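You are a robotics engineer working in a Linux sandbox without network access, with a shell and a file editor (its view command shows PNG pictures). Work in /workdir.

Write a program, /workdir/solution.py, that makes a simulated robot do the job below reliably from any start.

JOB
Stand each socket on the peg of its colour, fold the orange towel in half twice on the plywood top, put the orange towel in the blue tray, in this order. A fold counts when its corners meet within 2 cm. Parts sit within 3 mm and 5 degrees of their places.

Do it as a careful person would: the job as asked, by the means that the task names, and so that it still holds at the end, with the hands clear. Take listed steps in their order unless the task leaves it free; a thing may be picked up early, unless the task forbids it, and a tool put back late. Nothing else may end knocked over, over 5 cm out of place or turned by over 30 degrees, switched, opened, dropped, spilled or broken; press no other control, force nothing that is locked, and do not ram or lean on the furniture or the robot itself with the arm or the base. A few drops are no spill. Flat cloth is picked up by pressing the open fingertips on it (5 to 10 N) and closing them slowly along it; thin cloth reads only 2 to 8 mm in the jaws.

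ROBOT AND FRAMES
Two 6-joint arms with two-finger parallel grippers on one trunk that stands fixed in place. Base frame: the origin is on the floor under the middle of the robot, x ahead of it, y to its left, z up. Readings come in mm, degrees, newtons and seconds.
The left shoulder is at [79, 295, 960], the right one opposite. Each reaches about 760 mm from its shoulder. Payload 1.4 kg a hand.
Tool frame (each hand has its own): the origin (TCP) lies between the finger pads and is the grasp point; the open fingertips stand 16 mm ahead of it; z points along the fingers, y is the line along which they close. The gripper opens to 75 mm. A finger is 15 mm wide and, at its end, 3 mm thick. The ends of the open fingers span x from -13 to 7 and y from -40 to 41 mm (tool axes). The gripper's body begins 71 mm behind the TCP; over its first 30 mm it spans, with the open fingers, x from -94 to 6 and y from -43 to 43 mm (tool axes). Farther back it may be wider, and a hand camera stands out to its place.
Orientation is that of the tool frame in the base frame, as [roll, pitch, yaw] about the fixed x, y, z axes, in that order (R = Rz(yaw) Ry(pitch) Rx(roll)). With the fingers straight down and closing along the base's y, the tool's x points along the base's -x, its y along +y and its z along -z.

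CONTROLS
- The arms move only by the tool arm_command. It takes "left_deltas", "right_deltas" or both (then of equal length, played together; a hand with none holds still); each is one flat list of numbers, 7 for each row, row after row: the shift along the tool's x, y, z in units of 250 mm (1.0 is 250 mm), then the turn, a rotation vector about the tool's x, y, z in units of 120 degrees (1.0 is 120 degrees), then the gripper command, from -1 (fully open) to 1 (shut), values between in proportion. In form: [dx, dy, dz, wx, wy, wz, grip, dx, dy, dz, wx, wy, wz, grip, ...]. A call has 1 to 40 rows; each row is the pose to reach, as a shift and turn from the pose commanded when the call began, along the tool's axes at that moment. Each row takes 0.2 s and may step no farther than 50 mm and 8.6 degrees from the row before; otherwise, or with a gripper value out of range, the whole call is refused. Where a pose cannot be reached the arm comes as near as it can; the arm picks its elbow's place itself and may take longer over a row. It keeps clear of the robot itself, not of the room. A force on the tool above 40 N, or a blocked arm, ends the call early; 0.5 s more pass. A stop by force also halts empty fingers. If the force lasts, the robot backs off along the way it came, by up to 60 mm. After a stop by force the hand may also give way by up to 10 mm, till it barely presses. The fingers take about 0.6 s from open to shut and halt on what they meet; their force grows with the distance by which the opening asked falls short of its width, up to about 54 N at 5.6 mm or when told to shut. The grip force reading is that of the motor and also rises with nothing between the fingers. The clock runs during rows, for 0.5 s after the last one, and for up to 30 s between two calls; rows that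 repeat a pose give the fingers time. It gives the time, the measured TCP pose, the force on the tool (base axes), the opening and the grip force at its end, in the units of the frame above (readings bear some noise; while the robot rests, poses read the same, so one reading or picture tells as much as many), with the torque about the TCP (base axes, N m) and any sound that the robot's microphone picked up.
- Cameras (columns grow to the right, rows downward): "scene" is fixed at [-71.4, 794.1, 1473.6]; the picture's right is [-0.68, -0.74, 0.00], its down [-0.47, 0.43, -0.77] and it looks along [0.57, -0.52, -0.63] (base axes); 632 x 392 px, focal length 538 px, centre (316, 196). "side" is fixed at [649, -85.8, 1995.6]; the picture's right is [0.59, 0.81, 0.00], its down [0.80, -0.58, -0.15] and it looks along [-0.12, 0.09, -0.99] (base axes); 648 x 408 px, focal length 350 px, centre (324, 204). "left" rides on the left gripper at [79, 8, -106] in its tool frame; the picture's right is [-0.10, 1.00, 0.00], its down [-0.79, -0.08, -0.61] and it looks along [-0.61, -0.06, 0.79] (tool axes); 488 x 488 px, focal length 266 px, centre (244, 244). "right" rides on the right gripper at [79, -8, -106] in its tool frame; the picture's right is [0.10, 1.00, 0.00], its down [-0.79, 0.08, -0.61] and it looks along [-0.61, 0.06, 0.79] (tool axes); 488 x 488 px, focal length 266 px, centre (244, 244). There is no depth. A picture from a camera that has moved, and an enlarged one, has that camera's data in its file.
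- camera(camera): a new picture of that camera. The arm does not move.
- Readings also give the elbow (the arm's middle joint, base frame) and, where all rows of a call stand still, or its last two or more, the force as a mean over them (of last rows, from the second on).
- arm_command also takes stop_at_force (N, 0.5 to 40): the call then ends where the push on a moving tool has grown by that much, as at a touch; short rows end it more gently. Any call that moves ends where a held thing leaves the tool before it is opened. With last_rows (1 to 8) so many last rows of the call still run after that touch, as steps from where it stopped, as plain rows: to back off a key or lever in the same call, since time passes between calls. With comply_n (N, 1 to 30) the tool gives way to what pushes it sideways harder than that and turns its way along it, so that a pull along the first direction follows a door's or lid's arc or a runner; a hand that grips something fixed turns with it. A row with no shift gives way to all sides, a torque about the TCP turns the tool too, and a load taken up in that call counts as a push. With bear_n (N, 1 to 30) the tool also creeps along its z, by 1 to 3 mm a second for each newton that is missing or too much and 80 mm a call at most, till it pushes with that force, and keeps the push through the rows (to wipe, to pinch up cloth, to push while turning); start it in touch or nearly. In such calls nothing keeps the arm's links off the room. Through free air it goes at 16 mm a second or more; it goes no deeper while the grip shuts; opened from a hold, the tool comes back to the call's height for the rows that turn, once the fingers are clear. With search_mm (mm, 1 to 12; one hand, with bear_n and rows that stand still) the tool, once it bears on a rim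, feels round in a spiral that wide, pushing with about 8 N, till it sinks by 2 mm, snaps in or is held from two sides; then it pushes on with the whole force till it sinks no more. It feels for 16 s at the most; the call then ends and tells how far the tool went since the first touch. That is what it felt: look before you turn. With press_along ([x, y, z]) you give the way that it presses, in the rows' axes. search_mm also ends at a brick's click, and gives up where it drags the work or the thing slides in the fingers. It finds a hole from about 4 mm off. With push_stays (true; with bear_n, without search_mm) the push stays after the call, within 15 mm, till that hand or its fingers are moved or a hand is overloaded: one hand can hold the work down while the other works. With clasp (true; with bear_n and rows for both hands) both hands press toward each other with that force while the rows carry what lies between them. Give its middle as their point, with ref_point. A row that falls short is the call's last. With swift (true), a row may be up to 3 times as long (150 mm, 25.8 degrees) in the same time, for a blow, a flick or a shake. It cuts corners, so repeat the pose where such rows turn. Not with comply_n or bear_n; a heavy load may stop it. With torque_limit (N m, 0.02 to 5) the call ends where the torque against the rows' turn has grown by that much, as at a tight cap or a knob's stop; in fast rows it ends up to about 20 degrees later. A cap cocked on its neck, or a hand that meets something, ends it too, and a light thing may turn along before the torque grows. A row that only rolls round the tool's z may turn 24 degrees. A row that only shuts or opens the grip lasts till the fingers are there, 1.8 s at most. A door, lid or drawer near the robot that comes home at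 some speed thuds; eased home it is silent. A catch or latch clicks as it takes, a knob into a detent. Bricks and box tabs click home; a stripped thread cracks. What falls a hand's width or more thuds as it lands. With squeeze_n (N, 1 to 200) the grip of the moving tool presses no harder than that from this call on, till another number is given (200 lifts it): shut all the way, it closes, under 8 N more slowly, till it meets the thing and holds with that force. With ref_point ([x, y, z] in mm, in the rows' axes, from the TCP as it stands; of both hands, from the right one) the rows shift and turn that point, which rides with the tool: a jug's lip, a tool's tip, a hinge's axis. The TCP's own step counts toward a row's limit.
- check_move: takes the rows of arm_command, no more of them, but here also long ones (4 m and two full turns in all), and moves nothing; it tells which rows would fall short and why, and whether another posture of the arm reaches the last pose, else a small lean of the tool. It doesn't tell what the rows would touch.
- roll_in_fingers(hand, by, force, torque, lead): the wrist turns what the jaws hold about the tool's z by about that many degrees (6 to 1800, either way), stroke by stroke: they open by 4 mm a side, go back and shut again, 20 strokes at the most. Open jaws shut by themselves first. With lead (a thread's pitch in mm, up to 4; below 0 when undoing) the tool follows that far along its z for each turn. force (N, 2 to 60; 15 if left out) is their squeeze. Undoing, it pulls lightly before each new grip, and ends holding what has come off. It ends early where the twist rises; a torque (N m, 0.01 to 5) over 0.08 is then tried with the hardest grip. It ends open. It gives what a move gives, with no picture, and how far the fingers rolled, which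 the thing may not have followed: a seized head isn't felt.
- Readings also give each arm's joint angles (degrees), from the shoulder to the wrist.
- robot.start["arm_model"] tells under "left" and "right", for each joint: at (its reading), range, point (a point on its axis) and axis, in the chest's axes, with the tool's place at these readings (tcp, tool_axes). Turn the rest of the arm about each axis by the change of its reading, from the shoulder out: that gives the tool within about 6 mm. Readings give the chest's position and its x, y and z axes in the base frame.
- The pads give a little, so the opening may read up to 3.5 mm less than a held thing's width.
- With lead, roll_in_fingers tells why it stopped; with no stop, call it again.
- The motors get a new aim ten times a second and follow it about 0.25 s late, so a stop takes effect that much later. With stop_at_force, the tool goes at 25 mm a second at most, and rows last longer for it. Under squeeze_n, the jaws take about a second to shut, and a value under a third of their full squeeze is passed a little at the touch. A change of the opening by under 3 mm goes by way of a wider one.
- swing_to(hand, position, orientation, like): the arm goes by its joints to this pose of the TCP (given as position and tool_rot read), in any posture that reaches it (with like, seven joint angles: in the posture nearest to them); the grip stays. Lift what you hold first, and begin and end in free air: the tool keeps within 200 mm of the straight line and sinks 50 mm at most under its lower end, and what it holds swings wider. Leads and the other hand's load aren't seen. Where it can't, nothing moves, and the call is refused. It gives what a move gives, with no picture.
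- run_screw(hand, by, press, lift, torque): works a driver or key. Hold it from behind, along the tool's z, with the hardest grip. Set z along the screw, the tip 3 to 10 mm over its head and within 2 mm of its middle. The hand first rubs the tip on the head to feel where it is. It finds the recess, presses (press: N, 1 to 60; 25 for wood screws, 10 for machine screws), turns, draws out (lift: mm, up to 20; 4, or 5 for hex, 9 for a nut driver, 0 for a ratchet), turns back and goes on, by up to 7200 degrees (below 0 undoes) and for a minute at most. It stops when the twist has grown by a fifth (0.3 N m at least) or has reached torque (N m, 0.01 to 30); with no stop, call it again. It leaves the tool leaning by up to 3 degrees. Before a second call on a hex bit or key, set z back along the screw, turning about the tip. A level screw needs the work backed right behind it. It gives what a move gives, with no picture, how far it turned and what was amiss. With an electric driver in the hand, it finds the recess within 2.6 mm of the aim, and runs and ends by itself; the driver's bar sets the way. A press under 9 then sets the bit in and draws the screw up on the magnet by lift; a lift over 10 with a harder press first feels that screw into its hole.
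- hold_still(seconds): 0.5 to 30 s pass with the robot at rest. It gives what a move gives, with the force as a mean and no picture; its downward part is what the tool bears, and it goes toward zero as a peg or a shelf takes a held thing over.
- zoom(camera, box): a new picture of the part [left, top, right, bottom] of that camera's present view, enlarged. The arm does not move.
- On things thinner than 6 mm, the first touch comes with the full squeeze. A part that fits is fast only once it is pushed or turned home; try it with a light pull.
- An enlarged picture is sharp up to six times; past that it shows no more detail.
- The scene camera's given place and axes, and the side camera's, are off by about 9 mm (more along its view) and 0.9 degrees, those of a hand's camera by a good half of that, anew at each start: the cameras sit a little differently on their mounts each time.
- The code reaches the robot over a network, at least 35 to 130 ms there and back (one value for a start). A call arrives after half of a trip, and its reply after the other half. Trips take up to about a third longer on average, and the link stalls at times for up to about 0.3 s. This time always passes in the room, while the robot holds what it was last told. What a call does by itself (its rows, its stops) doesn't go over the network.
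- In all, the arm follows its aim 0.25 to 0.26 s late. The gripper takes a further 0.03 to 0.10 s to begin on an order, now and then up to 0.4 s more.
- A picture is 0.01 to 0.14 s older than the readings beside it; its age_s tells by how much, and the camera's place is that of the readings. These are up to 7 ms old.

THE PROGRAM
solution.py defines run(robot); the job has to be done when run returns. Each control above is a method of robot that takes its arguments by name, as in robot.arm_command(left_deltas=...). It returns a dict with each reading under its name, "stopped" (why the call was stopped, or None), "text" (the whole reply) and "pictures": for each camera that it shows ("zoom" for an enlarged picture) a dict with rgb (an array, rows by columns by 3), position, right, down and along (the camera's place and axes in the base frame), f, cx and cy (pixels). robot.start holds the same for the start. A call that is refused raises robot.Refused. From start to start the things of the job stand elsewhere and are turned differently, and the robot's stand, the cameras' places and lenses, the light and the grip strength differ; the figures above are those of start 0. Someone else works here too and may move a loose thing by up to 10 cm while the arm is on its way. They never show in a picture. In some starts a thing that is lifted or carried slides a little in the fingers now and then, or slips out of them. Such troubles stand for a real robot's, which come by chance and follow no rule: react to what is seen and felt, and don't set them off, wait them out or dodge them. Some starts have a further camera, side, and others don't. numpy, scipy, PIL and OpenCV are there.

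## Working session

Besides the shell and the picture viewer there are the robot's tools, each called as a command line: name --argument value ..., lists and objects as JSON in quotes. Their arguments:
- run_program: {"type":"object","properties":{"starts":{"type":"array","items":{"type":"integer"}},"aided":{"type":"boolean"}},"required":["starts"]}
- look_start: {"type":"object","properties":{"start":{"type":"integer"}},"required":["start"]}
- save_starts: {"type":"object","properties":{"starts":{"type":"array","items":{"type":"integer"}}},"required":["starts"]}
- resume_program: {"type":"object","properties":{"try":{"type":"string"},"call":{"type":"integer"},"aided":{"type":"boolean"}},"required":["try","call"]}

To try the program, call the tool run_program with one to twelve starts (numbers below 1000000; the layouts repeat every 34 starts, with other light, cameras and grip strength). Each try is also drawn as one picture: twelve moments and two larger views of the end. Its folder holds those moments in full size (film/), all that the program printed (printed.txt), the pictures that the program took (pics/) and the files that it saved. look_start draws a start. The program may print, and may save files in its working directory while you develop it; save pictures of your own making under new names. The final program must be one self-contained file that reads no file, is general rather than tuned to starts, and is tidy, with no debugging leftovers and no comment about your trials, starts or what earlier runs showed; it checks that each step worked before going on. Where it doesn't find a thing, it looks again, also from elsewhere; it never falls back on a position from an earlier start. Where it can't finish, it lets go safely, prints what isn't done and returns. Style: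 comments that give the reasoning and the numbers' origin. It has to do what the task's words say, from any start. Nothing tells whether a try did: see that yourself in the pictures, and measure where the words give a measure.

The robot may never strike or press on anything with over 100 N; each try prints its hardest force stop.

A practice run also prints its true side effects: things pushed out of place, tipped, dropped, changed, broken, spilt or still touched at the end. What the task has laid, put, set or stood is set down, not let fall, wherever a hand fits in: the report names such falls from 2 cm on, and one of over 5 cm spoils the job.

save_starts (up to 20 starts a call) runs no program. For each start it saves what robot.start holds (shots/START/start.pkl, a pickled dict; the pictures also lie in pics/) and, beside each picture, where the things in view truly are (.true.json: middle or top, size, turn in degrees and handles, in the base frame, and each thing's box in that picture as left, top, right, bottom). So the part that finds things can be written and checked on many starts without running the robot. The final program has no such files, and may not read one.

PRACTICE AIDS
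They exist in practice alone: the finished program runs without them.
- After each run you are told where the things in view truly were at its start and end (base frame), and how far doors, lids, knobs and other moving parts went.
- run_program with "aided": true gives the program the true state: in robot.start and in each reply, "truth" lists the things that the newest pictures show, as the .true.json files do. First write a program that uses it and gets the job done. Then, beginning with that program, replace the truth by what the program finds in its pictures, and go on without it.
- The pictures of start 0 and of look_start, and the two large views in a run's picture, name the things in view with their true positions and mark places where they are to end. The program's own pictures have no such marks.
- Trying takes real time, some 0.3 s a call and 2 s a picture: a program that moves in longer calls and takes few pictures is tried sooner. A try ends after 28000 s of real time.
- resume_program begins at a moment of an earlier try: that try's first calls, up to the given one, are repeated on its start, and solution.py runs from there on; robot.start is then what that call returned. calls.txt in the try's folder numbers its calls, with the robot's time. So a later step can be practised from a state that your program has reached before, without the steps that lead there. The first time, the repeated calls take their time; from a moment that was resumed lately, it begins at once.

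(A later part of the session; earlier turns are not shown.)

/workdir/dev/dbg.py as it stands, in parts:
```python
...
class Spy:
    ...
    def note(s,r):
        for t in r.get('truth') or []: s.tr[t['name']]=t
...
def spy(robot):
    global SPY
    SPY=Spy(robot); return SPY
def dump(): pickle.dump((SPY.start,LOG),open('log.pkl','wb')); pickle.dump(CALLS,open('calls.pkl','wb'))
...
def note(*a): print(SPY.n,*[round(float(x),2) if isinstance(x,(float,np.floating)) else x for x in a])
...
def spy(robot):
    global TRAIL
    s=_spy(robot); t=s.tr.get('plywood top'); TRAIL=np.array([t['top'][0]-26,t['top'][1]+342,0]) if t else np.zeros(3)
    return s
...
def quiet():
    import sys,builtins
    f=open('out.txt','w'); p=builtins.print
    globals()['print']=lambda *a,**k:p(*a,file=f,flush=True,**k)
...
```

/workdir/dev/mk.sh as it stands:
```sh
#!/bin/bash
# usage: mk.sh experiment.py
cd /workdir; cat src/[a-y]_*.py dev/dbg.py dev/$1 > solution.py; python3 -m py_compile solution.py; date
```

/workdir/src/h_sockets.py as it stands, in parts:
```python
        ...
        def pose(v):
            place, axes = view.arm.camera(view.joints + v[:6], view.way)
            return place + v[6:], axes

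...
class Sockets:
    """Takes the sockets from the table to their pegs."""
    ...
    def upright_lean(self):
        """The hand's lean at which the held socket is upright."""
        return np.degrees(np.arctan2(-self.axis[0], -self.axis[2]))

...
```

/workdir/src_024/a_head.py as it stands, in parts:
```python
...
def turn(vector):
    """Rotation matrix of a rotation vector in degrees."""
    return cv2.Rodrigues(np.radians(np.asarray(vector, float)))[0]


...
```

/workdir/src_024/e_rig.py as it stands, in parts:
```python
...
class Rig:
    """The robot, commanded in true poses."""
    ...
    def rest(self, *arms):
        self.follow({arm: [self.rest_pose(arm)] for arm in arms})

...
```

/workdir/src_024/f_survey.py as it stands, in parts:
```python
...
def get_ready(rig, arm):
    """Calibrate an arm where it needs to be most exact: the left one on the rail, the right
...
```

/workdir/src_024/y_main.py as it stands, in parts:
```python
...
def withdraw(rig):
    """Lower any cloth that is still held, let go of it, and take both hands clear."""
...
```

run_program --starts '[211,221,222,223,224,225,227,228,229,230,231,232]'

```text
start 211: the program ran to its end; ended at 397 s after 244 calls; force stops 0; side effects: none; picture: runs/025_start211/film.png
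truly, at the start (base frame, mm): orange banded socket middle [367.0, 231.0, 754.0], turned -172.0 degrees; purple banded socket middle [397.0, 293.0, 754.0], turned -173.0 degrees; yellow banded socket middle [439.0, 382.0, 754.0], turned 86.0 degrees; green banded socket middle [494.0, 339.0, 754.0], turned -60.0 degrees; blue banded socket middle [416.0, 119.0, 754.0], turned -133.0 degrees; red banded socket middle [466.0, 200.0, 754.0], turned -31.0 degrees; white banded socket middle [499.0, 432.0, 754.0], turned 178.0 degrees; orange towel middle [530.0, -135.0, 736.0], its own corners [[350.0, 29.0, 736.0], [394.0, -338.0, 736.0], [710.0, -300.0, 736.0], [664.0, 67.0, 736.0]], 99% lying open; plywood top top [580.0, -120.0, 735.0], turned -90.0 degrees; blue tray top [545.0, -523.0, 739.0], turned -106.0 degrees
truly, at the end (base frame, mm): orange banded socket middle [553.0, 329.0, 766.0], turned -156.0 degrees; purple banded socket middle [554.0, 294.0, 766.0], turned -178.0 degrees; yellow banded socket middle [554.0, 259.0, 766.0], turned 69.0 degrees; green banded socket middle [554.0, 222.0, 766.0], turned -74.0 degrees; blue banded socket middle [554.0, 184.0, 766.0], turned -116.0 degrees; red banded socket middle [554.0, 145.0, 766.0], turned -32.0 degrees; white banded socket middle [554.0, 102.0, 766.0], turned 139.0 degrees; orange towel middle [543.0, -520.0, 743.0], its own corners [[645.0, -464.0, 741.0], [647.0, -466.0, 742.0], [645.0, -465.0, 744.0], [646.0, -467.0, 740.0]], 26% lying open; plywood top top [580.0, -120.0, 735.0], turned -90.0 degrees; blue tray top [545.0, -523.0, 739.0], turned -106.0 degrees; blue tray middle [545.0, -523.0, 750.0], turned -106.0 degrees; socket set leaflet middle [692.0, 292.0, 868.0], turned -91.0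 degrees

start 221: the program ran to its end; ended at 402 s after 241 calls; force stops 0; side effects: none; picture: runs/025_start221/film.png
truly, at the start (base frame, mm): orange banded socket middle [473.0, 525.0, 754.0], turned -108.0 degrees; purple banded socket middle [368.0, 272.0, 754.0], turned 28.0 degrees; yellow banded socket middle [446.0, 249.0, 754.0], turned 142.0 degrees; green banded socket middle [361.0, 319.0, 754.0], turned 26.0 degrees; blue banded socket middle [385.0, 456.0, 754.0], turned 117.0 degrees; red banded socket middle [515.0, 585.0, 754.0], turned 56.0 degrees; white banded socket middle [426.0, 384.0, 754.0], turned 0.0 degrees; orange towel middle [530.0, 15.0, 736.0], its own corners [[350.0, 179.0, 736.0], [395.0, -188.0, 736.0], [710.0, -150.0, 736.0], [664.0, 217.0, 736.0]], 99% lying open; plywood top top [580.0, 30.0, 735.0], turned -90.0 degrees; blue tray top [595.0, -376.0, 739.0], turned -99.0 degrees; socket set leaflet middle [734.0, 435.0, 868.0], turned -90.0 degrees
truly, at the end (base frame, mm): orange banded socket middle [555.0, 480.0, 766.0], turned -117.0 degrees; purple banded socket middle [555.0, 444.0, 766.0], turned 50.0 degrees; yellow banded socket middle [555.0, 409.0, 766.0], turned 158.0 degrees; green banded socket middle [554.0, 372.0, 766.0], turned 32.0 degrees; blue banded socket middle [554.0, 334.0, 766.0], turned 95.0 degrees; red banded socket middle [554.0, 295.0, 766.0], turned 23.0 degrees; white banded socket middle [554.0, 252.0, 766.0], turned -18.0 degrees; orange towel middle [589.0, -386.0, 743.0], its own corners [[679.0, -313.0, 741.0], [682.0, -312.0, 742.0], [681.0, -314.0, 745.0], [683.0, -319.0, 740.0]], 26% lying open; plywood top top [580.0, 30.0, 735.0], turned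 -90.0 degrees; blue tray top [595.0, -376.0, 739.0], turned -99.0 degrees; blue tray middle [595.0, -376.0, 750.0], turned -99.0 degrees

start 222: the program ran to its end; ended at 490 s after 318 calls; force stops 0; side effects: none; picture: runs/025_start222/film.png
truly, at the start (base frame, mm): orange banded socket middle [429.0, 282.0, 754.0], turned 116.0 degrees; purple banded socket middle [360.0, 333.0, 754.0], turned 176.0 degrees; yellow banded socket middle [304.0, 321.0, 754.0], turned -100.0 degrees; green banded socket middle [302.0, 479.0, 754.0], turned -143.0 degrees; blue banded socket middle [356.0, 289.0, 754.0], turned -77.0 degrees; red banded socket middle [378.0, 431.0, 754.0], turned -2.0 degrees; white banded socket middle [375.0, 487.0, 754.0], turned -21.0 degrees; orange towel middle [480.0, 15.0, 736.0], its own corners [[300.0, 179.0, 736.0], [345.0, -188.0, 736.0], [660.0, -150.0, 736.0], [614.0, 217.0, 736.0]], 99% lying open; plywood top top [530.0, 30.0, 735.0], turned -90.0 degrees; blue tray top [587.0, -355.0, 739.0], turned -70.0 degrees; socket set leaflet middle [684.0, 435.0, 868.0], turned -90.0 degrees
truly, at the end (base frame, mm): orange banded socket middle [503.0, 479.0, 766.0], turned 140.0 degrees; purple banded socket middle [504.0, 445.0, 766.0], turned 166.0 degrees; yellow banded socket middle [505.0, 409.0, 766.0], turned -118.0 degrees; green banded socket middle [504.0, 371.0, 766.0], turned -109.0 degrees; blue banded socket middle [504.0, 333.0, 766.0], turned -129.0 degrees; red banded socket middle [504.0, 295.0, 766.0], turned -23.0 degrees; white banded socket middle [504.0, 252.0, 766.0], turned -58.0 degrees; orange towel middle [584.0, -356.0, 743.0], its own corners [[633.0, -250.0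, 741.0], [637.0, -251.0, 742.0], [635.0, -252.0, 744.0], [637.0, -253.0, 740.0]], 26% lying open; plywood top top [530.0, 30.0, 735.0], turned -90.0 degrees; blue tray top [587.0, -355.0, 739.0], turned -70.0 degrees; blue tray middle [587.0, -355.0, 750.0], turned -70.0 degrees; socket set leaflet middle [684.0, 435.0, 868.0], turned -90.0 degrees

start 223: the program ran to its end; ended at 364 s after 258 calls; force stops 0; side effects: none; picture: runs/025_start223/film.png
truly, at the start (base frame, mm): orange banded socket middle [301.0, 406.0, 754.0], turned 25.0 degrees; purple banded socket middle [318.0, 279.0, 754.0], turned 147.0 degrees; yellow banded socket middle [340.0, 511.0, 754.0], turned -141.0 degrees; green banded socket middle [345.0, 337.0, 754.0], turned -17.0 degrees; blue banded socket middle [282.0, 189.0, 754.0], turned -131.0 degrees; red banded socket middle [276.0, 352.0, 754.0], turned 159.0 degrees; white banded socket middle [368.0, 222.0, 754.0], turned 152.0 degrees; orange towel middle [430.0, -35.0, 736.0], its own corners [[250.0, 129.0, 736.0], [295.0, -238.0, 736.0], [610.0, -200.0, 736.0], [564.0, 167.0, 736.0]], 99% lying open; plywood top top [480.0, -20.0, 735.0], turned -90.0 degrees; blue tray top [478.0, -423.0, 739.0], turned -86.0 degrees; socket set leaflet middle [621.0, 391.0, 868.0], turned -92.0 degrees
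truly, at the end (base frame, mm): orange banded socket middle [453.0, 429.0, 766.0], turned -1.0 degrees; purple banded socket middle [454.0, 395.0, 766.0], turned 165.0 degrees; yellow banded socket middle [454.0, 359.0, 766.0], turned -171.0 degrees; green banded socket middle [454.0, 323.0, 766.0], turned -22.0 degrees; blue banded socket middle [454.0, 285.0, 766.0], turned -107.0 degrees; red banded socket middle [454.0, 245.0, 766.0], turned 132.0 degrees; white banded socket middle [454.0, 202.0, 766.0], turned 153.0 degrees; orange towel middle [473.0, -423.0, 743.0], its own corners [[535.0, -324.0, 741.0], [538.0, -323.0, 742.0], [538.0, -326.0, 746.0], [539.0, -329.0, 740.0]], 26% lying open; plywood top top [480.0, -20.0, 735.0], turned -90.0 degrees; blue tray top [478.0, -423.0, 739.0], turned -86.0 degrees; blue tray middle [478.0, -423.0, 750.0], turned -86.0 degrees; socket set leaflet middle [621.0, 391.0, 868.0], turned -92.0 degrees

start 224: the program ran to its end; ended at 415 s after 277 calls; force stops 0; side effects: none; picture: runs/025_start224/film.png
truly, at the start (base frame, mm): orange banded socket middle [276.0, 151.0, 754.0], turned -7.0 degrees; purple banded socket middle [359.0, 266.0, 754.0], turned 20.0 degrees; yellow banded socket middle [256.0, 216.0, 754.0], turned -163.0 degrees; green banded socket middle [484.0, 496.0, 754.0], turned -32.0 degrees; blue banded socket middle [330.0, 210.0, 754.0], turned -117.0 degrees; red banded socket middle [339.0, 362.0, 754.0], turned 150.0 degrees; white banded socket middle [276.0, 372.0, 754.0], turned 169.0 degrees; orange towel middle [430.0, -35.0, 736.0], its own corners [[250.0, 129.0, 736.0], [295.0, -238.0, 736.0], [610.0, -200.0, 736.0], [564.0, 168.0, 736.0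]], 99% lying open; plywood top top [480.0, -20.0, 735.0], turned -90.0 degrees; blue tray top [484.0, -432.0, 739.0], turned -82.0 degrees; socket set leaflet middle [634.0, 385.0, 868.0], turned -90.0 degrees
truly, at the end (base frame, mm): orange banded socket middle [454.0, 429.0, 766.0], turned 45.0 degrees; purple banded socket middle [454.0, 395.0, 766.0], turned 41.0 degrees; yellow banded socket middle [454.0, 359.0, 766.0], turned -132.0 degrees; green banded socket middle [454.0, 322.0, 766.0], turned -54.0 degrees; blue banded socket middle [454.0, 284.0, 766.0], turned -102.0 degrees; red banded socket middle [454.0, 245.0, 766.0], turned 130.0 degrees; white banded socket middle [454.0, 202.0, 766.0], turned 117.0 degrees; orange towel middle [482.0, -435.0, 743.0], its own corners [[536.0, -332.0, 741.0], [542.0, -333.0, 742.0], [540.0, -334.0, 744.0], [539.0, -335.0, 740.0]], 26% lying open; plywood top top [480.0, -20.0, 735.0], turned -90.0 degrees; blue tray top [484.0, -432.0, 739.0], turned -82.0 degrees; blue tray middle [484.0, -432.0, 750.0], turned -82.0 degrees; socket set leaflet middle [634.0, 385.0, 868.0], turned -90.0 degrees

start 225: the program ran to its end; ended at 420 s after 256 calls; force stops 0; side effects: none; picture: runs/025_start225/film.png
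truly, at the start (base frame, mm): orange banded socket middle [457.0, 336.0, 754.0], turned -82.0 degrees; purple banded socket middle [360.0, 496.0, 754.0], turned 116.0 degrees; yellow banded socket middle [373.0, 261.0, 754.0], turned -10.0 degrees; green banded socket middle [429.0, 522.0, 754.0], turned 172.0 degrees; blue banded socket middle [376.0, 372.0, 754.0], turned 98.0 degrees; red banded socket middle [371.0, 314.0, 754.0], turned 92.0 degrees; white banded socket middle [534.0, 548.0, 754.0], turned 127.0 degrees; orange towel middle [530.0, 15.0, 736.0], its own corners [[350.0, 179.0, 736.0], [395.0, -188.0, 736.0], [710.0, -150.0, 736.0], [664.0, 217.0, 736.0]], 99% lying open; plywood top top [580.0, 30.0, 735.0], turned -90.0 degrees; blue tray top [579.0, -394.0, 739.0], turned -95.0 degrees; socket set leaflet middle [724.0, 439.0, 868.0], turned -92.0 degrees
truly, at the end (base frame, mm): orange banded socket middle [554.0, 479.0, 766.0], turned -66.0 degrees; purple banded socket middle [555.0, 444.0, 766.0], turned 98.0 degrees; yellow banded socket middle [554.0, 408.0, 766.0], turned -10.0 degrees; green banded socket middle [554.0, 372.0, 766.0], turned 151.0 degrees; blue banded socket middle [554.0, 335.0, 766.0], turned 89.0 degrees; red banded socket middle [554.0, 295.0, 766.0], turned 89.0 degrees; white banded socket middle [554.0, 252.0, 766.0], turned 95.0 degrees; orange towel middle [570.0, -394.0, 743.0], its own corners [[660.0, -321.0, 741.0], [661.0, -315.0, 743.0], [656.0, -316.0, 747.0], [661.0, -323.0, 740.0]], 26% lying open; plywood top top [580.0, 30.0, 735.0], turned -90.0 degrees; blue tray top [579.0, -394.0, 739.0], turned -95.0 degrees; blue tray middle [579.0, -394.0, 750.0], turned -95.0 degrees

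start 227: the program ran to its end; ended at 426 s after 270 calls; force stops 0; side effects: none; picture: runs/025_start227/film.png
truly, at the start (base frame, mm): orange banded socket middle [321.0, 343.0, 754.0], turned 9.0 degrees; purple banded socket middle [307.0, 287.0, 754.0], turned 124.0 degrees; yellow banded socket middle [396.0, 384.0, 754.0], turned -16.0 degrees; green banded socket middle [351.0, 423.0, 754.0], turned 169.0 degrees; blue banded socket middle [328.0, 227.0, 754.0], turned 157.0 degrees; red banded socket middle [385.0, 302.0, 754.0], turned 92.0 degrees; white banded socket middle [485.0, 611.0, 754.0], turned 161.0 degrees; orange towel middle [480.0, 15.0, 736.0], its own corners [[300.0, 179.0, 736.0], [345.0, -188.0, 736.0], [660.0, -150.0, 736.0], [614.0, 217.0, 736.0]], 99% lying open; plywood top top [530.0, 30.0, 735.0], turned -90.0 degrees; blue tray top [512.0, -394.0, 739.0], turned -85.0 degrees
truly, at the end (base frame, mm): orange banded socket middle [503.0, 479.0, 766.0], turned 20.0 degrees; purple banded socket middle [504.0, 444.0, 766.0], turned 124.0 degrees; yellow banded socket middle [504.0, 408.0, 766.0], turned -58.0 degrees; green banded socket middle [504.0, 373.0, 766.0], turned 155.0 degrees; blue banded socket middle [504.0, 334.0, 766.0], turned 177.0 degrees; red banded socket middle [504.0, 295.0, 766.0], turned 92.0 degrees; white banded socket middle [504.0, 252.0, 766.0], turned 118.0 degrees; orange towel middle [508.0, -398.0, 743.0], its own corners [[577.0, -304.0, 741.0], [579.0, -302.0, 742.0], [577.0, -304.0, 746.0], [580.0, -306.0, 740.0]], 26% lying open; plywood top top [530.0, 30.0, 735.0], turned -90.0 degrees; blue tray top [512.0, -394.0, 739.0], turned -85.0 degrees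; blue tray middle [512.0, -394.0, 750.0], turned -85.0 degrees; socket set leaflet middle [667.0, 441.0, 868.0], turned -91.0 degrees

start 228: the program ran to its end; ended at 412 s after 254 calls; force stops 0; side effects: none; picture: runs/025_start228/film.png
truly, at the start (base frame, mm): orange banded socket middle [402.0, 138.0, 754.0], turned 116.0 degrees; purple banded socket middle [471.0, 224.0, 754.0], turned 153.0 degrees; yellow banded socket middle [448.0, 375.0, 754.0], turned 123.0 degrees; green banded socket middle [477.0, 164.0, 754.0], turned 11.0 degrees; blue banded socket middle [358.0, 266.0, 754.0], turned 155.0 degrees; red banded socket middle [433.0, 313.0, 754.0], turned 51.0 degrees; white banded socket middle [447.0, 466.0, 754.0], turned 58.0 degrees; orange towel middle [530.0, -85.0, 736.0], its own corners [[350.0, 79.0, 736.0], [395.0, -288.0, 736.0], [710.0, -250.0, 736.0], [664.0, 117.0, 736.0]], 99% lying open; plywood top top [580.0, -70.0, 735.0], turned -90.0 degrees; blue tray top [513.0, -465.0, 739.0], turned -76.0 degrees
truly, at the end (base frame, mm): orange banded socket middle [555.0, 379.0, 766.0], turned 153.0 degrees; purple banded socket middle [555.0, 345.0, 766.0], turned 169.0 degrees; yellow banded socket middle [554.0, 308.0, 766.0], turned 110.0 degrees; green banded socket middle [554.0, 273.0, 766.0], turned 25.0 degrees; blue banded socket middle [554.0, 235.0, 766.0], turned 160.0 degrees; red banded socket middle [555.0, 194.0, 766.0], turned 39.0 degrees; white banded socket middle [554.0, 152.0, 766.0], turned 20.0 degrees; orange towel middle [508.0, -470.0, 743.0], its own corners [[552.0, -363.0, 741.0], [557.0, -361.0, 742.0], [556.0, -363.0, 745.0], [555.0, -366.0, 740.0]],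 26% lying open; plywood top top [580.0, -70.0, 735.0], turned -90.0 degrees; blue tray top [513.0, -465.0, 739.0], turned -76.0 degrees; blue tray middle [513.0, -465.0, 750.0], turned -76.0 degrees

start 229: the program ran to its end; ended at 439 s after 286 calls; force stops 0; side effects: none; picture: runs/025_start229/film.png
truly, at the start (base frame, mm): orange banded socket middle [402.0, 518.0, 754.0], turned 111.0 degrees; purple banded socket middle [375.0, 378.0, 754.0], turned 75.0 degrees; yellow banded socket middle [303.0, 423.0, 754.0], turned 161.0 degrees; green banded socket middle [298.0, 259.0, 754.0], turned -71.0 degrees; blue banded socket middle [247.0, 471.0, 754.0], turned 93.0 degrees; red banded socket middle [350.0, 286.0, 754.0], turned -24.0 degrees; white banded socket middle [356.0, 444.0, 754.0], turned 65.0 degrees; orange towel middle [430.0, 15.0, 736.0], its own corners [[250.0, 179.0, 736.0], [295.0, -188.0, 736.0], [610.0, -150.0, 736.0], [564.0, 217.0, 736.0]], 99% lying open; plywood top top [480.0, 30.0, 735.0], turned -90.0 degrees; blue tray top [503.0, -333.0, 739.0], turned -96.0 degrees; socket set leaflet middle [634.0, 435.0, 868.0], turned -90.0 degrees
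truly, at the end (base frame, mm): orange banded socket middle [453.0, 479.0, 766.0], turned 100.0 degrees; purple banded socket middle [454.0, 445.0, 766.0], turned 82.0 degrees; yellow banded socket middle [453.0, 409.0, 766.0], turned 151.0 degrees; green banded socket middle [454.0, 373.0, 766.0], turned -51.0 degrees; blue banded socket middle [453.0, 334.0, 766.0], turned 38.0 degrees; red banded socket middle [454.0, 295.0, 766.0], turned -20.0 degrees; white banded socket middle [454.0, 252.0, 766.0], turned 7.0 degrees; orange towel middle [495.0, -339.0, 744.0], its own corners [[580.0, -264.0, 742.0], [585.0, -267.0, 742.0], [583.0, -267.0, 744.0], [581.0, -254.0, 740.0]], 26% lying open; plywood top top [480.0, 30.0, 735.0], turned -90.0 degrees; blue tray top [503.0, -333.0, 739.0], turned -96.0 degrees; blue tray middle [503.0, -333.0, 750.0], turned -96.0 degrees; socket set leaflet middle [634.0, 435.0, 868.0], turned -90.0 degrees

start 230: the program ran to its end; ended at 393 s after 249 calls; force stops 0; side effects: none; picture: runs/025_start230/film.png
truly, at the start (base frame, mm): orange banded socket middle [466.0, 400.0, 754.0], turned 17.0 degrees; purple banded socket middle [465.0, 341.0, 754.0], turned -66.0 degrees; yellow banded socket middle [484.0, 136.0, 754.0], turned 27.0 degrees; green banded socket middle [464.0, 262.0, 754.0], turned -100.0 degrees; blue banded socket middle [394.0, 346.0, 754.0], turned -134.0 degrees; red banded socket middle [369.0, 239.0, 754.0], turned -68.0 degrees; white banded socket middle [419.0, 163.0, 754.0], turned 169.0 degrees; orange towel middle [530.0, -85.0, 736.0], its own corners [[350.0, 79.0, 736.0], [395.0, -288.0, 736.0], [710.0, -250.0, 736.0], [664.0, 118.0, 736.0]],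 99% lying open; plywood top top [580.0, -70.0, 735.0], turned -90.0 degrees; blue tray top [597.0, -482.0, 739.0], turned -100.0 degrees
truly, at the end (base frame, mm): orange banded socket middle [554.0, 378.0, 766.0], turned 12.0 degrees; purple banded socket middle [554.0, 345.0, 766.0], turned -68.0 degrees; yellow banded socket middle [553.0, 309.0, 766.0], turned 49.0 degrees; green banded socket middle [554.0, 272.0, 766.0], turned -100.0 degrees; blue banded socket middle [555.0, 235.0, 766.0], turned -151.0 degrees; red banded socket middle [554.0, 195.0, 766.0], turned -67.0 degrees; white banded socket middle [554.0, 152.0, 766.0], turned 173.0 degrees; orange towel middle [590.0, -484.0, 743.0], its own corners [[688.0, -420.0, 741.0], [688.0, -418.0, 742.0], [687.0, -420.0, 747.0], [689.0, -424.0, 740.0]], 26% lying open; plywood top top [580.0, -70.0, 735.0], turned -90.0 degrees; blue tray top [597.0, -482.0, 739.0], turned -100.0 degrees; blue tray middle [597.0, -482.0, 750.0], turned -100.0 degrees; socket set leaflet middle [693.0, 339.0, 868.0], turned -91.0 degrees

start 231: the program ran to its end; ended at 402 s after 262 calls; force stops 0; side effects: none; picture: runs/025_start231/film.png
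truly, at the start (base frame, mm): orange banded socket middle [468.0, 282.0, 754.0], turned 112.0 degrees; purple banded socket middle [522.0, 275.0, 754.0], turned -173.0 degrees; yellow banded socket middle [429.0, 336.0, 754.0], turned -18.0 degrees; green banded socket middle [490.0, 374.0, 754.0], turned -42.0 degrees; blue banded socket middle [450.0, 111.0, 754.0], turned -122.0 degrees; red banded socket middle [495.0, 224.0, 754.0], turned -171.0 degrees; white banded socket middle [462.0, 170.0, 754.0], turned 84.0 degrees; orange towel middle [580.0, -85.0, 736.0], its own corners [[400.0, 79.0, 736.0], [445.0, -288.0, 736.0], [760.0, -250.0, 736.0], [714.0, 117.0, 736.0]], 99% lying open; plywood top top [630.0, -70.0, 735.0], turned -90.0 degrees; blue tray top [556.0, -473.0, 739.0], turned -73.0 degrees
truly, at the end (base frame, mm): orange banded socket middle [604.0, 379.0, 766.0], turned 122.0 degrees; purple banded socket middle [604.0, 344.0, 766.0], turned -166.0 degrees; yellow banded socket middle [604.0, 308.0, 766.0], turned -23.0 degrees; green banded socket middle [604.0, 273.0, 766.0], turned -55.0 degrees; blue banded socket middle [604.0, 234.0, 766.0], turned -103.0 degrees; red banded socket middle [604.0, 195.0, 766.0], turned -166.0 degrees; white banded socket middle [604.0, 152.0, 766.0], turned 87.0 degrees; orange towel middle [545.0, -467.0, 743.0], its own corners [[600.0, -364.0, 741.0], [602.0, -363.0, 742.0], [600.0, -364.0, 744.0], [602.0, -367.0, 740.0]], 26% lying open; plywood top top [630.0, -70.0, 735.0], turned -90.0 degrees; blue tray top [556.0, -473.0, 739.0], turned -73.0 degrees; blue tray middle [556.0, -473.0, 750.0], turned -73.0 degrees

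start 232: the program ran to its end; ended at 373 s after 240 calls; force stops 0; side effects: none; picture: runs/025_start232/film.png
truly, at the start (base frame, mm): orange banded socket middle [432.0, 196.0, 754.0], turned -112.0 degrees; purple banded socket middle [391.0, 138.0, 754.0], turned -68.0 degrees; yellow banded socket middle [402.0, 242.0, 754.0], turned 148.0 degrees; green banded socket middle [479.0, 302.0, 754.0], turned 87.0 degrees; blue banded socket middle [423.0, 310.0, 754.0], turned -104.0 degrees; red banded socket middle [444.0, 125.0, 754.0], turned -11.0 degrees; white banded socket middle [368.0, 352.0, 754.0], turned -45.0 degrees; orange towel middle [530.0, -135.0, 736.0], its own corners [[350.0, 29.0, 736.0], [394.0, -338.0, 736.0], [710.0, -300.0, 736.0], [664.0, 67.0, 736.0]], 99% lying open; plywood top top [580.0, -120.0, 735.0], turned -90.0 degrees; blue tray top [536.0, -493.0, 739.0], turned -83.0 degrees
truly, at the end (base frame, mm): orange banded socket middle [554.0, 329.0, 766.0], turned -93.0 degrees; purple banded socket middle [554.0, 295.0, 766.0], turned -41.0 degrees; yellow banded socket middle [554.0, 259.0, 766.0], turned 153.0 degrees; green banded socket middle [554.0, 223.0, 766.0], turned 71.0 degrees; blue banded socket middle [554.0, 184.0, 766.0], turned -115.0 degrees; red banded socket middle [554.0, 145.0, 766.0], turned 4.0 degrees; white banded socket middle [553.0, 102.0, 766.0], turned -75.0 degrees; orange towel middle [534.0, -490.0, 743.0], its own corners [[598.0, -392.0, 741.0], [598.0, -390.0, 743.0], [597.0, -393.0, 746.0], [601.0, -396.0, 740.0]], 26% lying open; plywood top top [580.0, -120.0, 735.0], turned -90.0 degrees; blue tray top [536.0, -493.0, 739.0], turned -83.0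 degrees; blue tray middle [536.0, -493.0, 750.0], turned -83.0 degrees
```

```bash
cd /workdir; for s in 024_start209 024_start219 025_start222 025_start229; do echo "== $s"; grep -vE "hover|seat|  at |touch|laid| w |tray|inside|scoop|room|behind|rail|held|down \[.* -?[0-3]\.[0-9 ]\] \[" runs/$s/out.txt | cut -c1-110 | tr -s ' '| sed 's/{[0-9]: (.*//' | tr '\n' '|'; echo; done
```

```text
== 024_start209
0 {}|28 survey 1 {} |72 survey 1 {2: 1} |84 survey 5 {2: 1} |107 survey 8 {2: 1} |132 survey 9 {2: 1} |179 survey 1 {2: 1} |219 swinging 1.44|221 check {0, 1, 3, 4, 5, 6}|223 fallen 2 0.55 [422.6 281.5 746.4] [-0. 1. 0.] [ 0. 0. 19.]|227 swing 42 [438.2 308.7 735. ] 90|233 fallen put 21.7 [-0.8 0. -0.5] [ 0.1 -1.6 1.9]|239 survey 1 {} |258 check {0, 1, 2, 3, 4, 5, 6}|281 cal [2, 3, 3, 3, 2, 1, 2] [-0. -0. 0.1 5.3 -1.1 -2.9 9. -1. -1.1 0. 0.1 -0.2 -1.2] 0.59|289 towel [368. 316. 371. 314.]|296 pinch left 2.3 [-0.1 0.6 1.8]|302 pinch right 2.3 [-2.2 1. -1.1]|306 far left 2.3 [0.4 4.4 0. ]|307 far right 2.3 [2. 5.1 0. ]|314 towel [372. 160. 364. 158.]|316 corner [-0.9 -5.7 0. ]|321 pinch right 5.3 [-7.3 -0.8 -1.4]|326 far right 5.3 [0.2 0.5 0. ]|332 towel [186. 168. 186. 162.]|340 swinging 1.31|346 towel [186. 168. 186. 160.]|355 pinch right 3.8 [-2.2 36.4 -4. ]|366 towel [192. 165. 189. 156.]|368 towel [189. 166. 189. 158.]|The job is done.|
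== 024_start219
0 {}|15 swinging 1.85|73 swinging 1.47|81 survey 1 {} |123 survey 1 {2: 1} |179 down [-0.6 -0.1 5.5] [-0.2 0.7 0.3]|195 check {0, 1, 3, 4, 5, 6}|197 fallen 2 0.74 [386.4 149.8 746.4] [-0.6 -0.8 0. ] [ 0. 0. 19.]|201 swing 42 [386.4 159.8 735. ] -90|207 fallen put 21.5 [-1.4 0.7 -0. ] [-2.1 0.2 0.6]|213 survey 1 {} |233 check {0, 1, 2, 3, 4, 5, 6}|255 cal [3, 2, 2, 3, 2, 1, 2] [-0. -0.1 0. -0.5 -0.7 2.4 3.3 -1.8 4.5 -0.2 -0.2 -0.1 0.6] 0.49|259 towel [369. 313. 366. 316.]|266 pinch left 2.2 [ 1. -0.8 0. ]|272 pinch right 4.1 [5.2 1.2 0.5]|276 far left 2.2 [ 3.5 -4.3 0. ]|277 far right 2.2 [-1.3 -2.5 0. ]|284 towel [374. 156. 374. 156.]|286 corner [-1.7 -0.4 0. ]|291 pinch right 4.8 [-0.7 1.6 1.2]|296 far right 4.8 [ 0.8 -1.2 0. ]|302 towel [188. 162. 186. 162.]|314 towel [186. 162. 186. 160.]|322 pinch right 5.5 [-0.9 39.1 -2.2]|333 towel [188. 164. 186. 160.]|335 towel [190. 166. 187. 158.]|The job is done.|
== 025_start222
0 {}|29 survey 1 {} |66 swinging 1.69|94 survey 1 {3: 1} |103 survey 1 {3: 1} |116 survey 1 {3: 1} |172 check {0, 1, 2, 4, 5, 6}|174 fallen 3 0.52 [296.5 471.2 747.2] [-0.9 0.4 0. ] [ 0. 0. 19.]|182 swing -31 [333.1 473.7 735. ] 60|188 fallen put 23.8 [1. 1.3 3.7] [-0.6 1.8 3. ]|194 survey 1 {} |214 check {0, 1, 2, 3, 4, 5, 6}|236 cal [3, 3, 1, 2, 2, 2, 1] [ 0. -0.1 0. -1.7 1.6 -4.5 0.6 -1.7 -0.4 0.1 -0.4 -0.1 -1.3] 0.83|240 towel [368. 314. 368. 316.]|247 pinch left 2.3 [3.4 1.2 2.5]|253 pinch right 2.3 [2.9 1. 0.9]|257 far left 2.3 [-1.8 5.5 0. ]|258 far right 2.0 [0.1 5.4 0. ]|265 towel [376. 160. 372. 156.]|267 corner [-5.6 -4.2 0. ]|272 pinch right 6.2 [-2.9 0.2 0.8]|277 far right 6.2 [3.4 4.4 0. ]|283 towel [189. 163. 189. 159.]|295 towel [191. 163. 185. 162.]|303 pinch right 6.2 [ 5.9 36.9 1.1]|314 towel [188. 164. 185. 153.]|316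 towel [190. 162. 187. 151.]|The job is done.|
== 025_start229
0 {}|33 survey 1 {} |142 survey 1 {} |162 check {0, 1, 2, 3, 4, 5, 6}|187 cal [2, 2, 3, 3, 1, 1, 1] [-0. 0. 0.1 4.1 -1.1 3.5 -6. -2.8 6.6 0.6 0.1 -0.2 -1.5] 0.7|195 towel [371. 315. 370. 319.]|202 pinch left 2.4 [ 3.5 -0.2 2.7]|208 pinch right 2.2 [2. 0.5 0.2]|212 far left 2.4 [0.3 1.1 0. ]|213 far right 2.2 [-1.3 3.6 0. ]|220 towel [378. 160. 370. 158.]|222 corner [-2.7 -4.9 0. ]|227 pinch right 6.2 [-4.8 0.6 -0.4]|232 far right 5.9 [-0.4 -0.2 0. ]|238 towel [190. 168. 182. 162.]|250 towel [188. 168. 176. 164.]|258 pinch right 2.4 [ 1.9 37.9 -2.6]|262 towel [190. 166. 185. 162.]|271 pinch right 3.2 [-5.1 38. -3.2]|282 towel [187. 161. 186. 151.]|284 towel [185. 161. 186. 151.]|The job is done.|
```

```bash
cd /workdir && cat > dev/e18.py <<'E'
_see=Sockets.see_held; _done=set()
def _fake(self,index):
    over=_see(self,index)
    if index in (0,2,5,6) and index not in _done:
        _done.add(index); self.axis=turn(-30*Y)@self.axis if (turn(-30*Y)@self.axis)[0]<self.axis[0] else turn(30*Y)@self.axis
        note('FAKE',self.upright_lean())
    return over
Sockets.see_held=_fake
_pb=Sockets.put_back
def _pb2(self,index):
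    _pb(self,index); note('put back',self.arm.pose()[0]+self.arm.pose()[1]@self.foot-self.loose[index],self.arm.force,self.arm.pose()[1][2])
Sockets.put_back=_pb2
def run(robot):
    s=spy(robot); quiet(); print(0,{})
    try:
        rig=Rig(s); rig.rest(*rig.arms)
        Sockets(rig, rig.left, get_ready(rig, rig.left)[0]).run(); withdraw(rig)
    finally: dump()
E
bash dev/mk.sh e18.py
```

```text
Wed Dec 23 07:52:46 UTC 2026
```

run_program --starts '[215,231,213,221]' --aided true

```text
start 215: the program ran to its end; ended at 293 s after 225 calls; force stops 0; side effects: none; picture: runs/026_start215/film.png
truly, at the start (base frame, mm): orange banded socket middle [264.0, 437.0, 754.0], turned -132.0 degrees; purple banded socket middle [367.0, 566.0, 754.0], turned 80.0 degrees; yellow banded socket middle [350.0, 451.0, 754.0], turned -91.0 degrees; green banded socket middle [311.0, 475.0, 754.0], turned 173.0 degrees; blue banded socket middle [291.0, 226.0, 754.0], turned 66.0 degrees; red banded socket middle [343.0, 384.0, 754.0], turned 127.0 degrees; white banded socket middle [350.0, 245.0, 754.0], turned 53.0 degrees; orange towel middle [430.0, 15.0, 736.0], its own corners [[250.0, 179.0, 736.0], [295.0, -188.0, 736.0], [610.0, -150.0, 736.0], [564.0, 217.0, 736.0]], 99% lying open; plywood top top [480.0, 30.0, 735.0], turned -90.0 degrees; blue tray top [409.0, -361.0, 739.0], turned -92.0 degrees; blue tray middle [409.0, -361.0, 750.0], turned -92.0 degrees; socket set leaflet middle [624.0, 443.0, 868.0], turned -91.0 degrees
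truly, at the end (base frame, mm): orange banded socket middle [453.0, 479.0, 766.0], turned 175.0 degrees; purple banded socket middle [454.0, 445.0, 766.0], turned 58.0 degrees; yellow banded socket middle [453.0, 409.0, 766.0], turned -123.0 degrees; green banded socket middle [454.0, 372.0, 766.0], turned 155.0 degrees; blue banded socket middle [454.0, 335.0, 766.0], turned 90.0 degrees; red banded socket middle [454.0, 295.0, 766.0], turned 92.0 degrees; white banded socket middle [454.0, 252.0, 766.0], turned 33.0 degrees; orange towel middle [430.0, 15.0, 736.0], its own corners [[250.0, 179.0, 736.0], [295.0, -188.0, 736.0], [610.0, -150.0, 736.0], [564.0, 217.0, 736.0]], 99% lying open; plywood top top [480.0, 30.0, 735.0], turned -90.0 degrees; blue tray top [409.0, -361.0, 739.0], turned -92.0 degrees; blue tray middle [409.0, -361.0, 750.0], turned -92.0 degrees; socket set leaflet middle [624.0, 443.0, 868.0], turned -91.0 degrees

start 231: the program ran to its end; ended at 331 s after 230 calls; force stops 0; side effects: none; picture: runs/026_start231/film.png
truly, at the start (base frame, mm): orange banded socket middle [468.0, 282.0, 754.0], turned 112.0 degrees; purple banded socket middle [522.0, 275.0, 754.0], turned -173.0 degrees; yellow banded socket middle [429.0, 336.0, 754.0], turned -18.0 degrees; green banded socket middle [490.0, 374.0, 754.0], turned -42.0 degrees; blue banded socket middle [450.0, 111.0, 754.0], turned -122.0 degrees; red banded socket middle [495.0, 224.0, 754.0], turned -171.0 degrees; white banded socket middle [462.0, 170.0, 754.0], turned 84.0 degrees; orange towel middle [580.0, -85.0, 736.0], its own corners [[400.0, 79.0, 736.0], [445.0, -288.0, 736.0], [760.0, -250.0, 736.0], [714.0, 117.0, 736.0]],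 99% lying open; plywood top top [630.0, -70.0, 735.0], turned -90.0 degrees; blue tray top [556.0, -473.0, 739.0], turned -73.0 degrees
truly, at the end (base frame, mm): orange banded socket middle [604.0, 379.0, 766.0], turned 103.0 degrees; purple banded socket middle [603.0, 344.0, 766.0], turned -165.0 degrees; yellow banded socket middle [604.0, 308.0, 766.0], turned -41.0 degrees; green banded socket middle [605.0, 272.0, 766.0], turned -55.0 degrees; blue banded socket middle [605.0, 234.0, 766.0], turned -100.0 degrees; red banded socket middle [604.0, 194.0, 766.0], turned 169.0 degrees; white banded socket middle [604.0, 152.0, 766.0], turned 69.0 degrees; orange towel middle [580.0, -85.0, 736.0], its own corners [[400.0, 79.0, 736.0], [445.0, -288.0, 736.0], [760.0, -250.0, 736.0], [714.0, 117.0, 736.0]], 99% lying open; plywood top top [630.0, -70.0, 735.0], turned -90.0 degrees; blue tray top [556.0, -473.0, 739.0], turned -73.0 degrees; blue tray middle [556.0, -473.0, 750.0], turned -73.0 degrees

start 213: the program ran to its end; ended at 584 s after 424 calls; force stops 0; side effects: none; picture: runs/026_start213/film.png
truly, at the start (base frame, mm): orange banded socket middle [365.0, 467.0, 754.0], turned 93.0 degrees; purple banded socket middle [314.0, 493.0, 754.0], turned -8.0 degrees; yellow banded socket middle [301.0, 263.0, 754.0], turned 93.0 degrees; green banded socket middle [419.0, 459.0, 754.0], turned 21.0 degrees; blue banded socket middle [416.0, 274.0, 754.0], turned 31.0 degrees; red banded socket middle [313.0, 361.0, 754.0], turned 26.0 degrees; white banded socket middle [350.0, 581.0, 754.0], turned -56.0 degrees; orange towel middle [480.0, 65.0, 736.0], its own corners [[300.0, 229.0, 736.0], [345.0, -138.0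, 736.0], [660.0, -100.0, 736.0], [614.0, 267.0, 736.0]], 99% lying open; plywood top top [530.0, 80.0, 735.0], turned -90.0 degrees; blue tray top [501.0, -339.0, 739.0], turned -64.0 degrees
truly, at the end (base frame, mm): orange banded socket middle [504.0, 529.0, 766.0], turned 67.0 degrees; purple banded socket middle [504.0, 495.0, 766.0], turned -21.0 degrees; yellow banded socket middle [504.0, 459.0, 766.0], turned 166.0 degrees; green banded socket middle [505.0, 422.0, 766.0], turned 11.0 degrees; blue banded socket middle [504.0, 384.0, 766.0], turned -168.0 degrees; red banded socket middle [505.0, 344.0, 766.0], turned -37.0 degrees; white banded socket middle [504.0, 302.0, 766.0], turned -125.0 degrees; orange towel middle [480.0, 65.0, 736.0], its own corners [[300.0, 229.0, 736.0], [345.0, -138.0, 736.0], [660.0, -100.0, 736.0], [614.0, 267.0, 736.0]], 99% lying open; plywood top top [530.0, 80.0, 735.0], turned -90.0 degrees; blue tray top [501.0, -339.0, 739.0], turned -64.0 degrees; blue tray middle [501.0, -339.0, 750.0], turned -64.0 degrees

start 221: the program ran to its end; ended at 341 s after 227 calls; force stops 0; side effects: none; picture: runs/026_start221/film.png
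truly, at the start (base frame, mm): orange banded socket middle [473.0, 525.0, 754.0], turned -108.0 degrees; purple banded socket middle [368.0, 272.0, 754.0], turned 28.0 degrees; yellow banded socket middle [446.0, 249.0, 754.0], turned 142.0 degrees; green banded socket middle [361.0, 319.0, 754.0], turned 26.0 degrees; blue banded socket middle [385.0, 456.0, 754.0], turned 117.0 degrees; red banded socket middle [515.0, 585.0, 754.0], turned 56.0 degrees; white banded socket middle [426.0, 384.0, 754.0], turned 0.0 degrees; orange towel middle [530.0, 15.0, 736.0], its own corners [[350.0, 179.0, 736.0], [395.0, -188.0, 736.0], [710.0, -150.0, 736.0], [664.0, 217.0, 736.0]], 99% lying open; plywood top top [580.0, 30.0, 735.0], turned -90.0 degrees; blue tray top [595.0, -376.0, 739.0], turned -99.0 degrees; socket set leaflet middle [734.0, 435.0, 868.0], turned -90.0 degrees
truly, at the end (base frame, mm): orange banded socket middle [554.0, 479.0, 766.0], turned -135.0 degrees; purple banded socket middle [555.0, 445.0, 766.0], turned 31.0 degrees; yellow banded socket middle [553.0, 409.0, 766.0], turned 139.0 degrees; green banded socket middle [555.0, 373.0, 766.0], turned 31.0 degrees; blue banded socket middle [554.0, 335.0, 766.0], turned 95.0 degrees; red banded socket middle [554.0, 295.0, 766.0], turned 3.0 degrees; white banded socket middle [554.0, 252.0, 766.0], turned -41.0 degrees; orange towel middle [530.0, 15.0, 736.0], its own corners [[350.0, 179.0, 736.0], [395.0, -188.0, 736.0], [710.0, -150.0, 736.0], [664.0, 217.0, 736.0]], 99% lying open; plywood top top [580.0, 30.0, 735.0], turned -90.0 degrees; blue tray top [595.0, -376.0, 739.0], turned -99.0 degrees; blue tray middle [595.0, -376.0, 750.0], turned -99.0 degrees
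```

```bash
cd /workdir && for s in 026_start215 026_start231 026_start221 026_start213; do echo "== $s"; grep -vE "hover|seat|  at |touch|laid| w |tray|inside|scoop|room|behind|rail|[a-z] held [0-9]|down \[.* -?[0-3]\.[0-9 ]\] \[" runs/$s/out.txt | cut -c1-110 | tr -s ' '| sed 's/{[0-9]: (.*//' | tr '\n' '|'; echo; done
```

```text
== 026_start215
0 {}|31 survey 1 {} |45 FAKE 48.17|47 put back [37.9 11.4 45.8] [ 2.3 -0.1 -0.9] [-0.5 0. -0.8]|53 survey 1 {} |62 swinging 1.28|93 FAKE 55.22|95 put back [4.4 2. 2.2] [-0.3 -0.2 4.1] [-0.7 0. -0.7]|101 survey 1 {} |161 FAKE 55.21|163 put back [5.6 1.1 3.4] [ 1.4 -1.3 3.1] [-0.7 -0. -0.7]|169 survey 1 {} |193 FAKE 55.7|195 put back [ 6.2 -1.4 3.7] [-1.1 -0.3 4.2] [-0.7 -0. -0.7]|201 survey 1 {} |223 check {0, 1, 2, 3, 4, 5, 6}|
== 026_start231
0 {}|28 survey 1 {} |39 FAKE 55.32|41 put back [1.9 0.6 2. ] [0.9 0.2 2.9] [-0.7 0. -0.7]|47 survey 1 {} |86 FAKE 55.14|88 put back [ 4.6 -0. 2.4] [-2.4 -0.5 5.3] [-0.7 -0. -0.7]|94 survey 1 {} |157 FAKE 55.1|159 put back [1.5 0.2 3. ] [-0.4 0.5 2.4] [-0.7 0. -0.7]|165 survey 1 {} |178 down [ 0.7 -0.1 6.7] [0.1 0.2 0. ]|198 FAKE 55.93|200 put back [ 4.5 -1.7 3.5] [-1.2 1.1 4.1] [-0.7 0. -0.7]|206 survey 1 {} |228 check {0, 1, 2, 3, 4, 5, 6}|
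== 026_start221
0 {}|29 survey 1 {} |38 FAKE 55.18|40 put back [ 2.1 -0.4 2.8] [-1.5 -2.3 3.2] [-0.7 -0. -0.7]|46 survey 1 {} | [67 row 9 (left hand): the held thing left the tool]|73 survey 1 {} |100 FAKE 55.99|102 put back [ 4.3 -0. 3.7] [-0.5 -0.3 2.4] [-0.7 0. -0.7]|108 survey 1 {} |165 FAKE 55.35|167 put back [1.4 0.1 3.8] [-2.3 -2.7 1.8] [-0.7 -0. -0.7]|173 survey 1 {} |198 FAKE 55.59|200 put back [5.4 0.7 4.2] [0. 0.4 3.2] [-0.7 0. -0.7]|206 survey 1 {} |225 check {0, 1, 2, 3, 4, 5, 6}|
== 026_start213
0 {}|29 survey 1 {} |38 FAKE 55.12|40 put back [3.8 3.3 3.2] [ 0. -0.8 3.3] [-0.7 -0. -0.7]|46 survey 1 {} |100 FAKE 41.27|104 down [0.5 0.5 7.3] [-5. -2.5 7.5]|109 down [ 0.6 -0.2 6.9] [-5.5 -0.7 7.4]|114 down [ 0.8 -0.5 7.4] [-4.6 -1.5 7.9]|121 down [ 0.9 -0.3 7.4] [-5.5 -1.4 8.9]|125 down [0.3 0.4 7.2] [-2.8 -2.4 7.9]|128 put back [34.8 48.5 44.3] [0.9 0.5 0.2] [-0.6 0. -0.8]|134 survey 1 {2: 1} | [157 row 11 (left hand): the held thing left the tool]|163 survey 1 {2: 1} |178 survey 4 {2: 1, 4: 1} | [186 row 11 (left hand): the held thing left the tool]|192 survey 1 {2: 1, 4: 1} |202 FAKE 54.84|204 put back [ 3.6 -0.4 44.8] [ 2.7 0. -1.8] [-0.7 0. -0.8]|210 survey 1 {2: 1, 4: 1, 5: 1} |221 FAKE 55.5|223 put back [5.8 2.4 5.9] [ 0.3 -1.3 2.6] [-0.7 -0. -0.7]|229 survey 1 {2: 1, 5: 1} |254 check {0, 1, 3, 6}|256 fallen 2 0.53 [327.5 306.6 746.4] [-1. -0.2 0. ] [308. 299. 746.]|264 shift (38, -31) [336.1 405.2 735. ] 75|270 fallen put 21.7 [-1.4 0. -0.2] [-0.4 0.4 1.3]|276 survey 1 {2: 1, 4: 1, 5: 1} |278 fallen 2 0.74 [339.8 433.3 746.4] [-0.2 -1. 0. ] [336. 412. 746.]|282 swing -31 [336.1 405.2 735. ] 90|288 fallen put 21.4 [-1.1 -0.9 4.4] [-1.1 0.3 2.8]|294 survey 1 {4: 1, 5: 1} |309 fallen 4 0.75 [424.9 288.3 748.6] [ 0.8 -0.6 0. ] [439. 274. 748.]|319 shift (-27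, 42) [336.1 405.2 735. ] 75|325 fallen put 26.7 [-1.1 -0.4 1.3] [0.6 0.6 4.4]|331 survey 1 {4: 1, 5: 1} |333 fallen 4 0.86 [328.5 381.2 748.6] [0.2 1. 0. ] [332. 398. 748.]|337 swing 42 [336.1 405.2 735. ] 90|343 fallen put 26.7 [-0.1 -0.4 0.4] [ 0. -0.3 0.7]|349 survey 1 {5: 1} |364 fallen 5 0.62 [346.6 356.3 750.3] [ 1. -0.1 0. ] [365. 350. 750.]|371 shift (-27, 42) [336.8 325.2 735. ] -60|377 fallen put 30.1 [-2.7 0.8 0.2] [ 1.2 1. -0.5]|383 survey 1 {5: 1} |385 fallen 5 0.74 [323. 342.7 750.3] [ 0.5 -0.9 0. ] [331. 324. 750.]|389 swing 42 [336.8 325.2 735. ] -75|395 fallen put 30.1 [-0.7 0.2 1.2] [-0.4 0.8 3.3]|401 survey 1 {} |422 check {0, 1, 2, 3, 4, 5, 6}|
```

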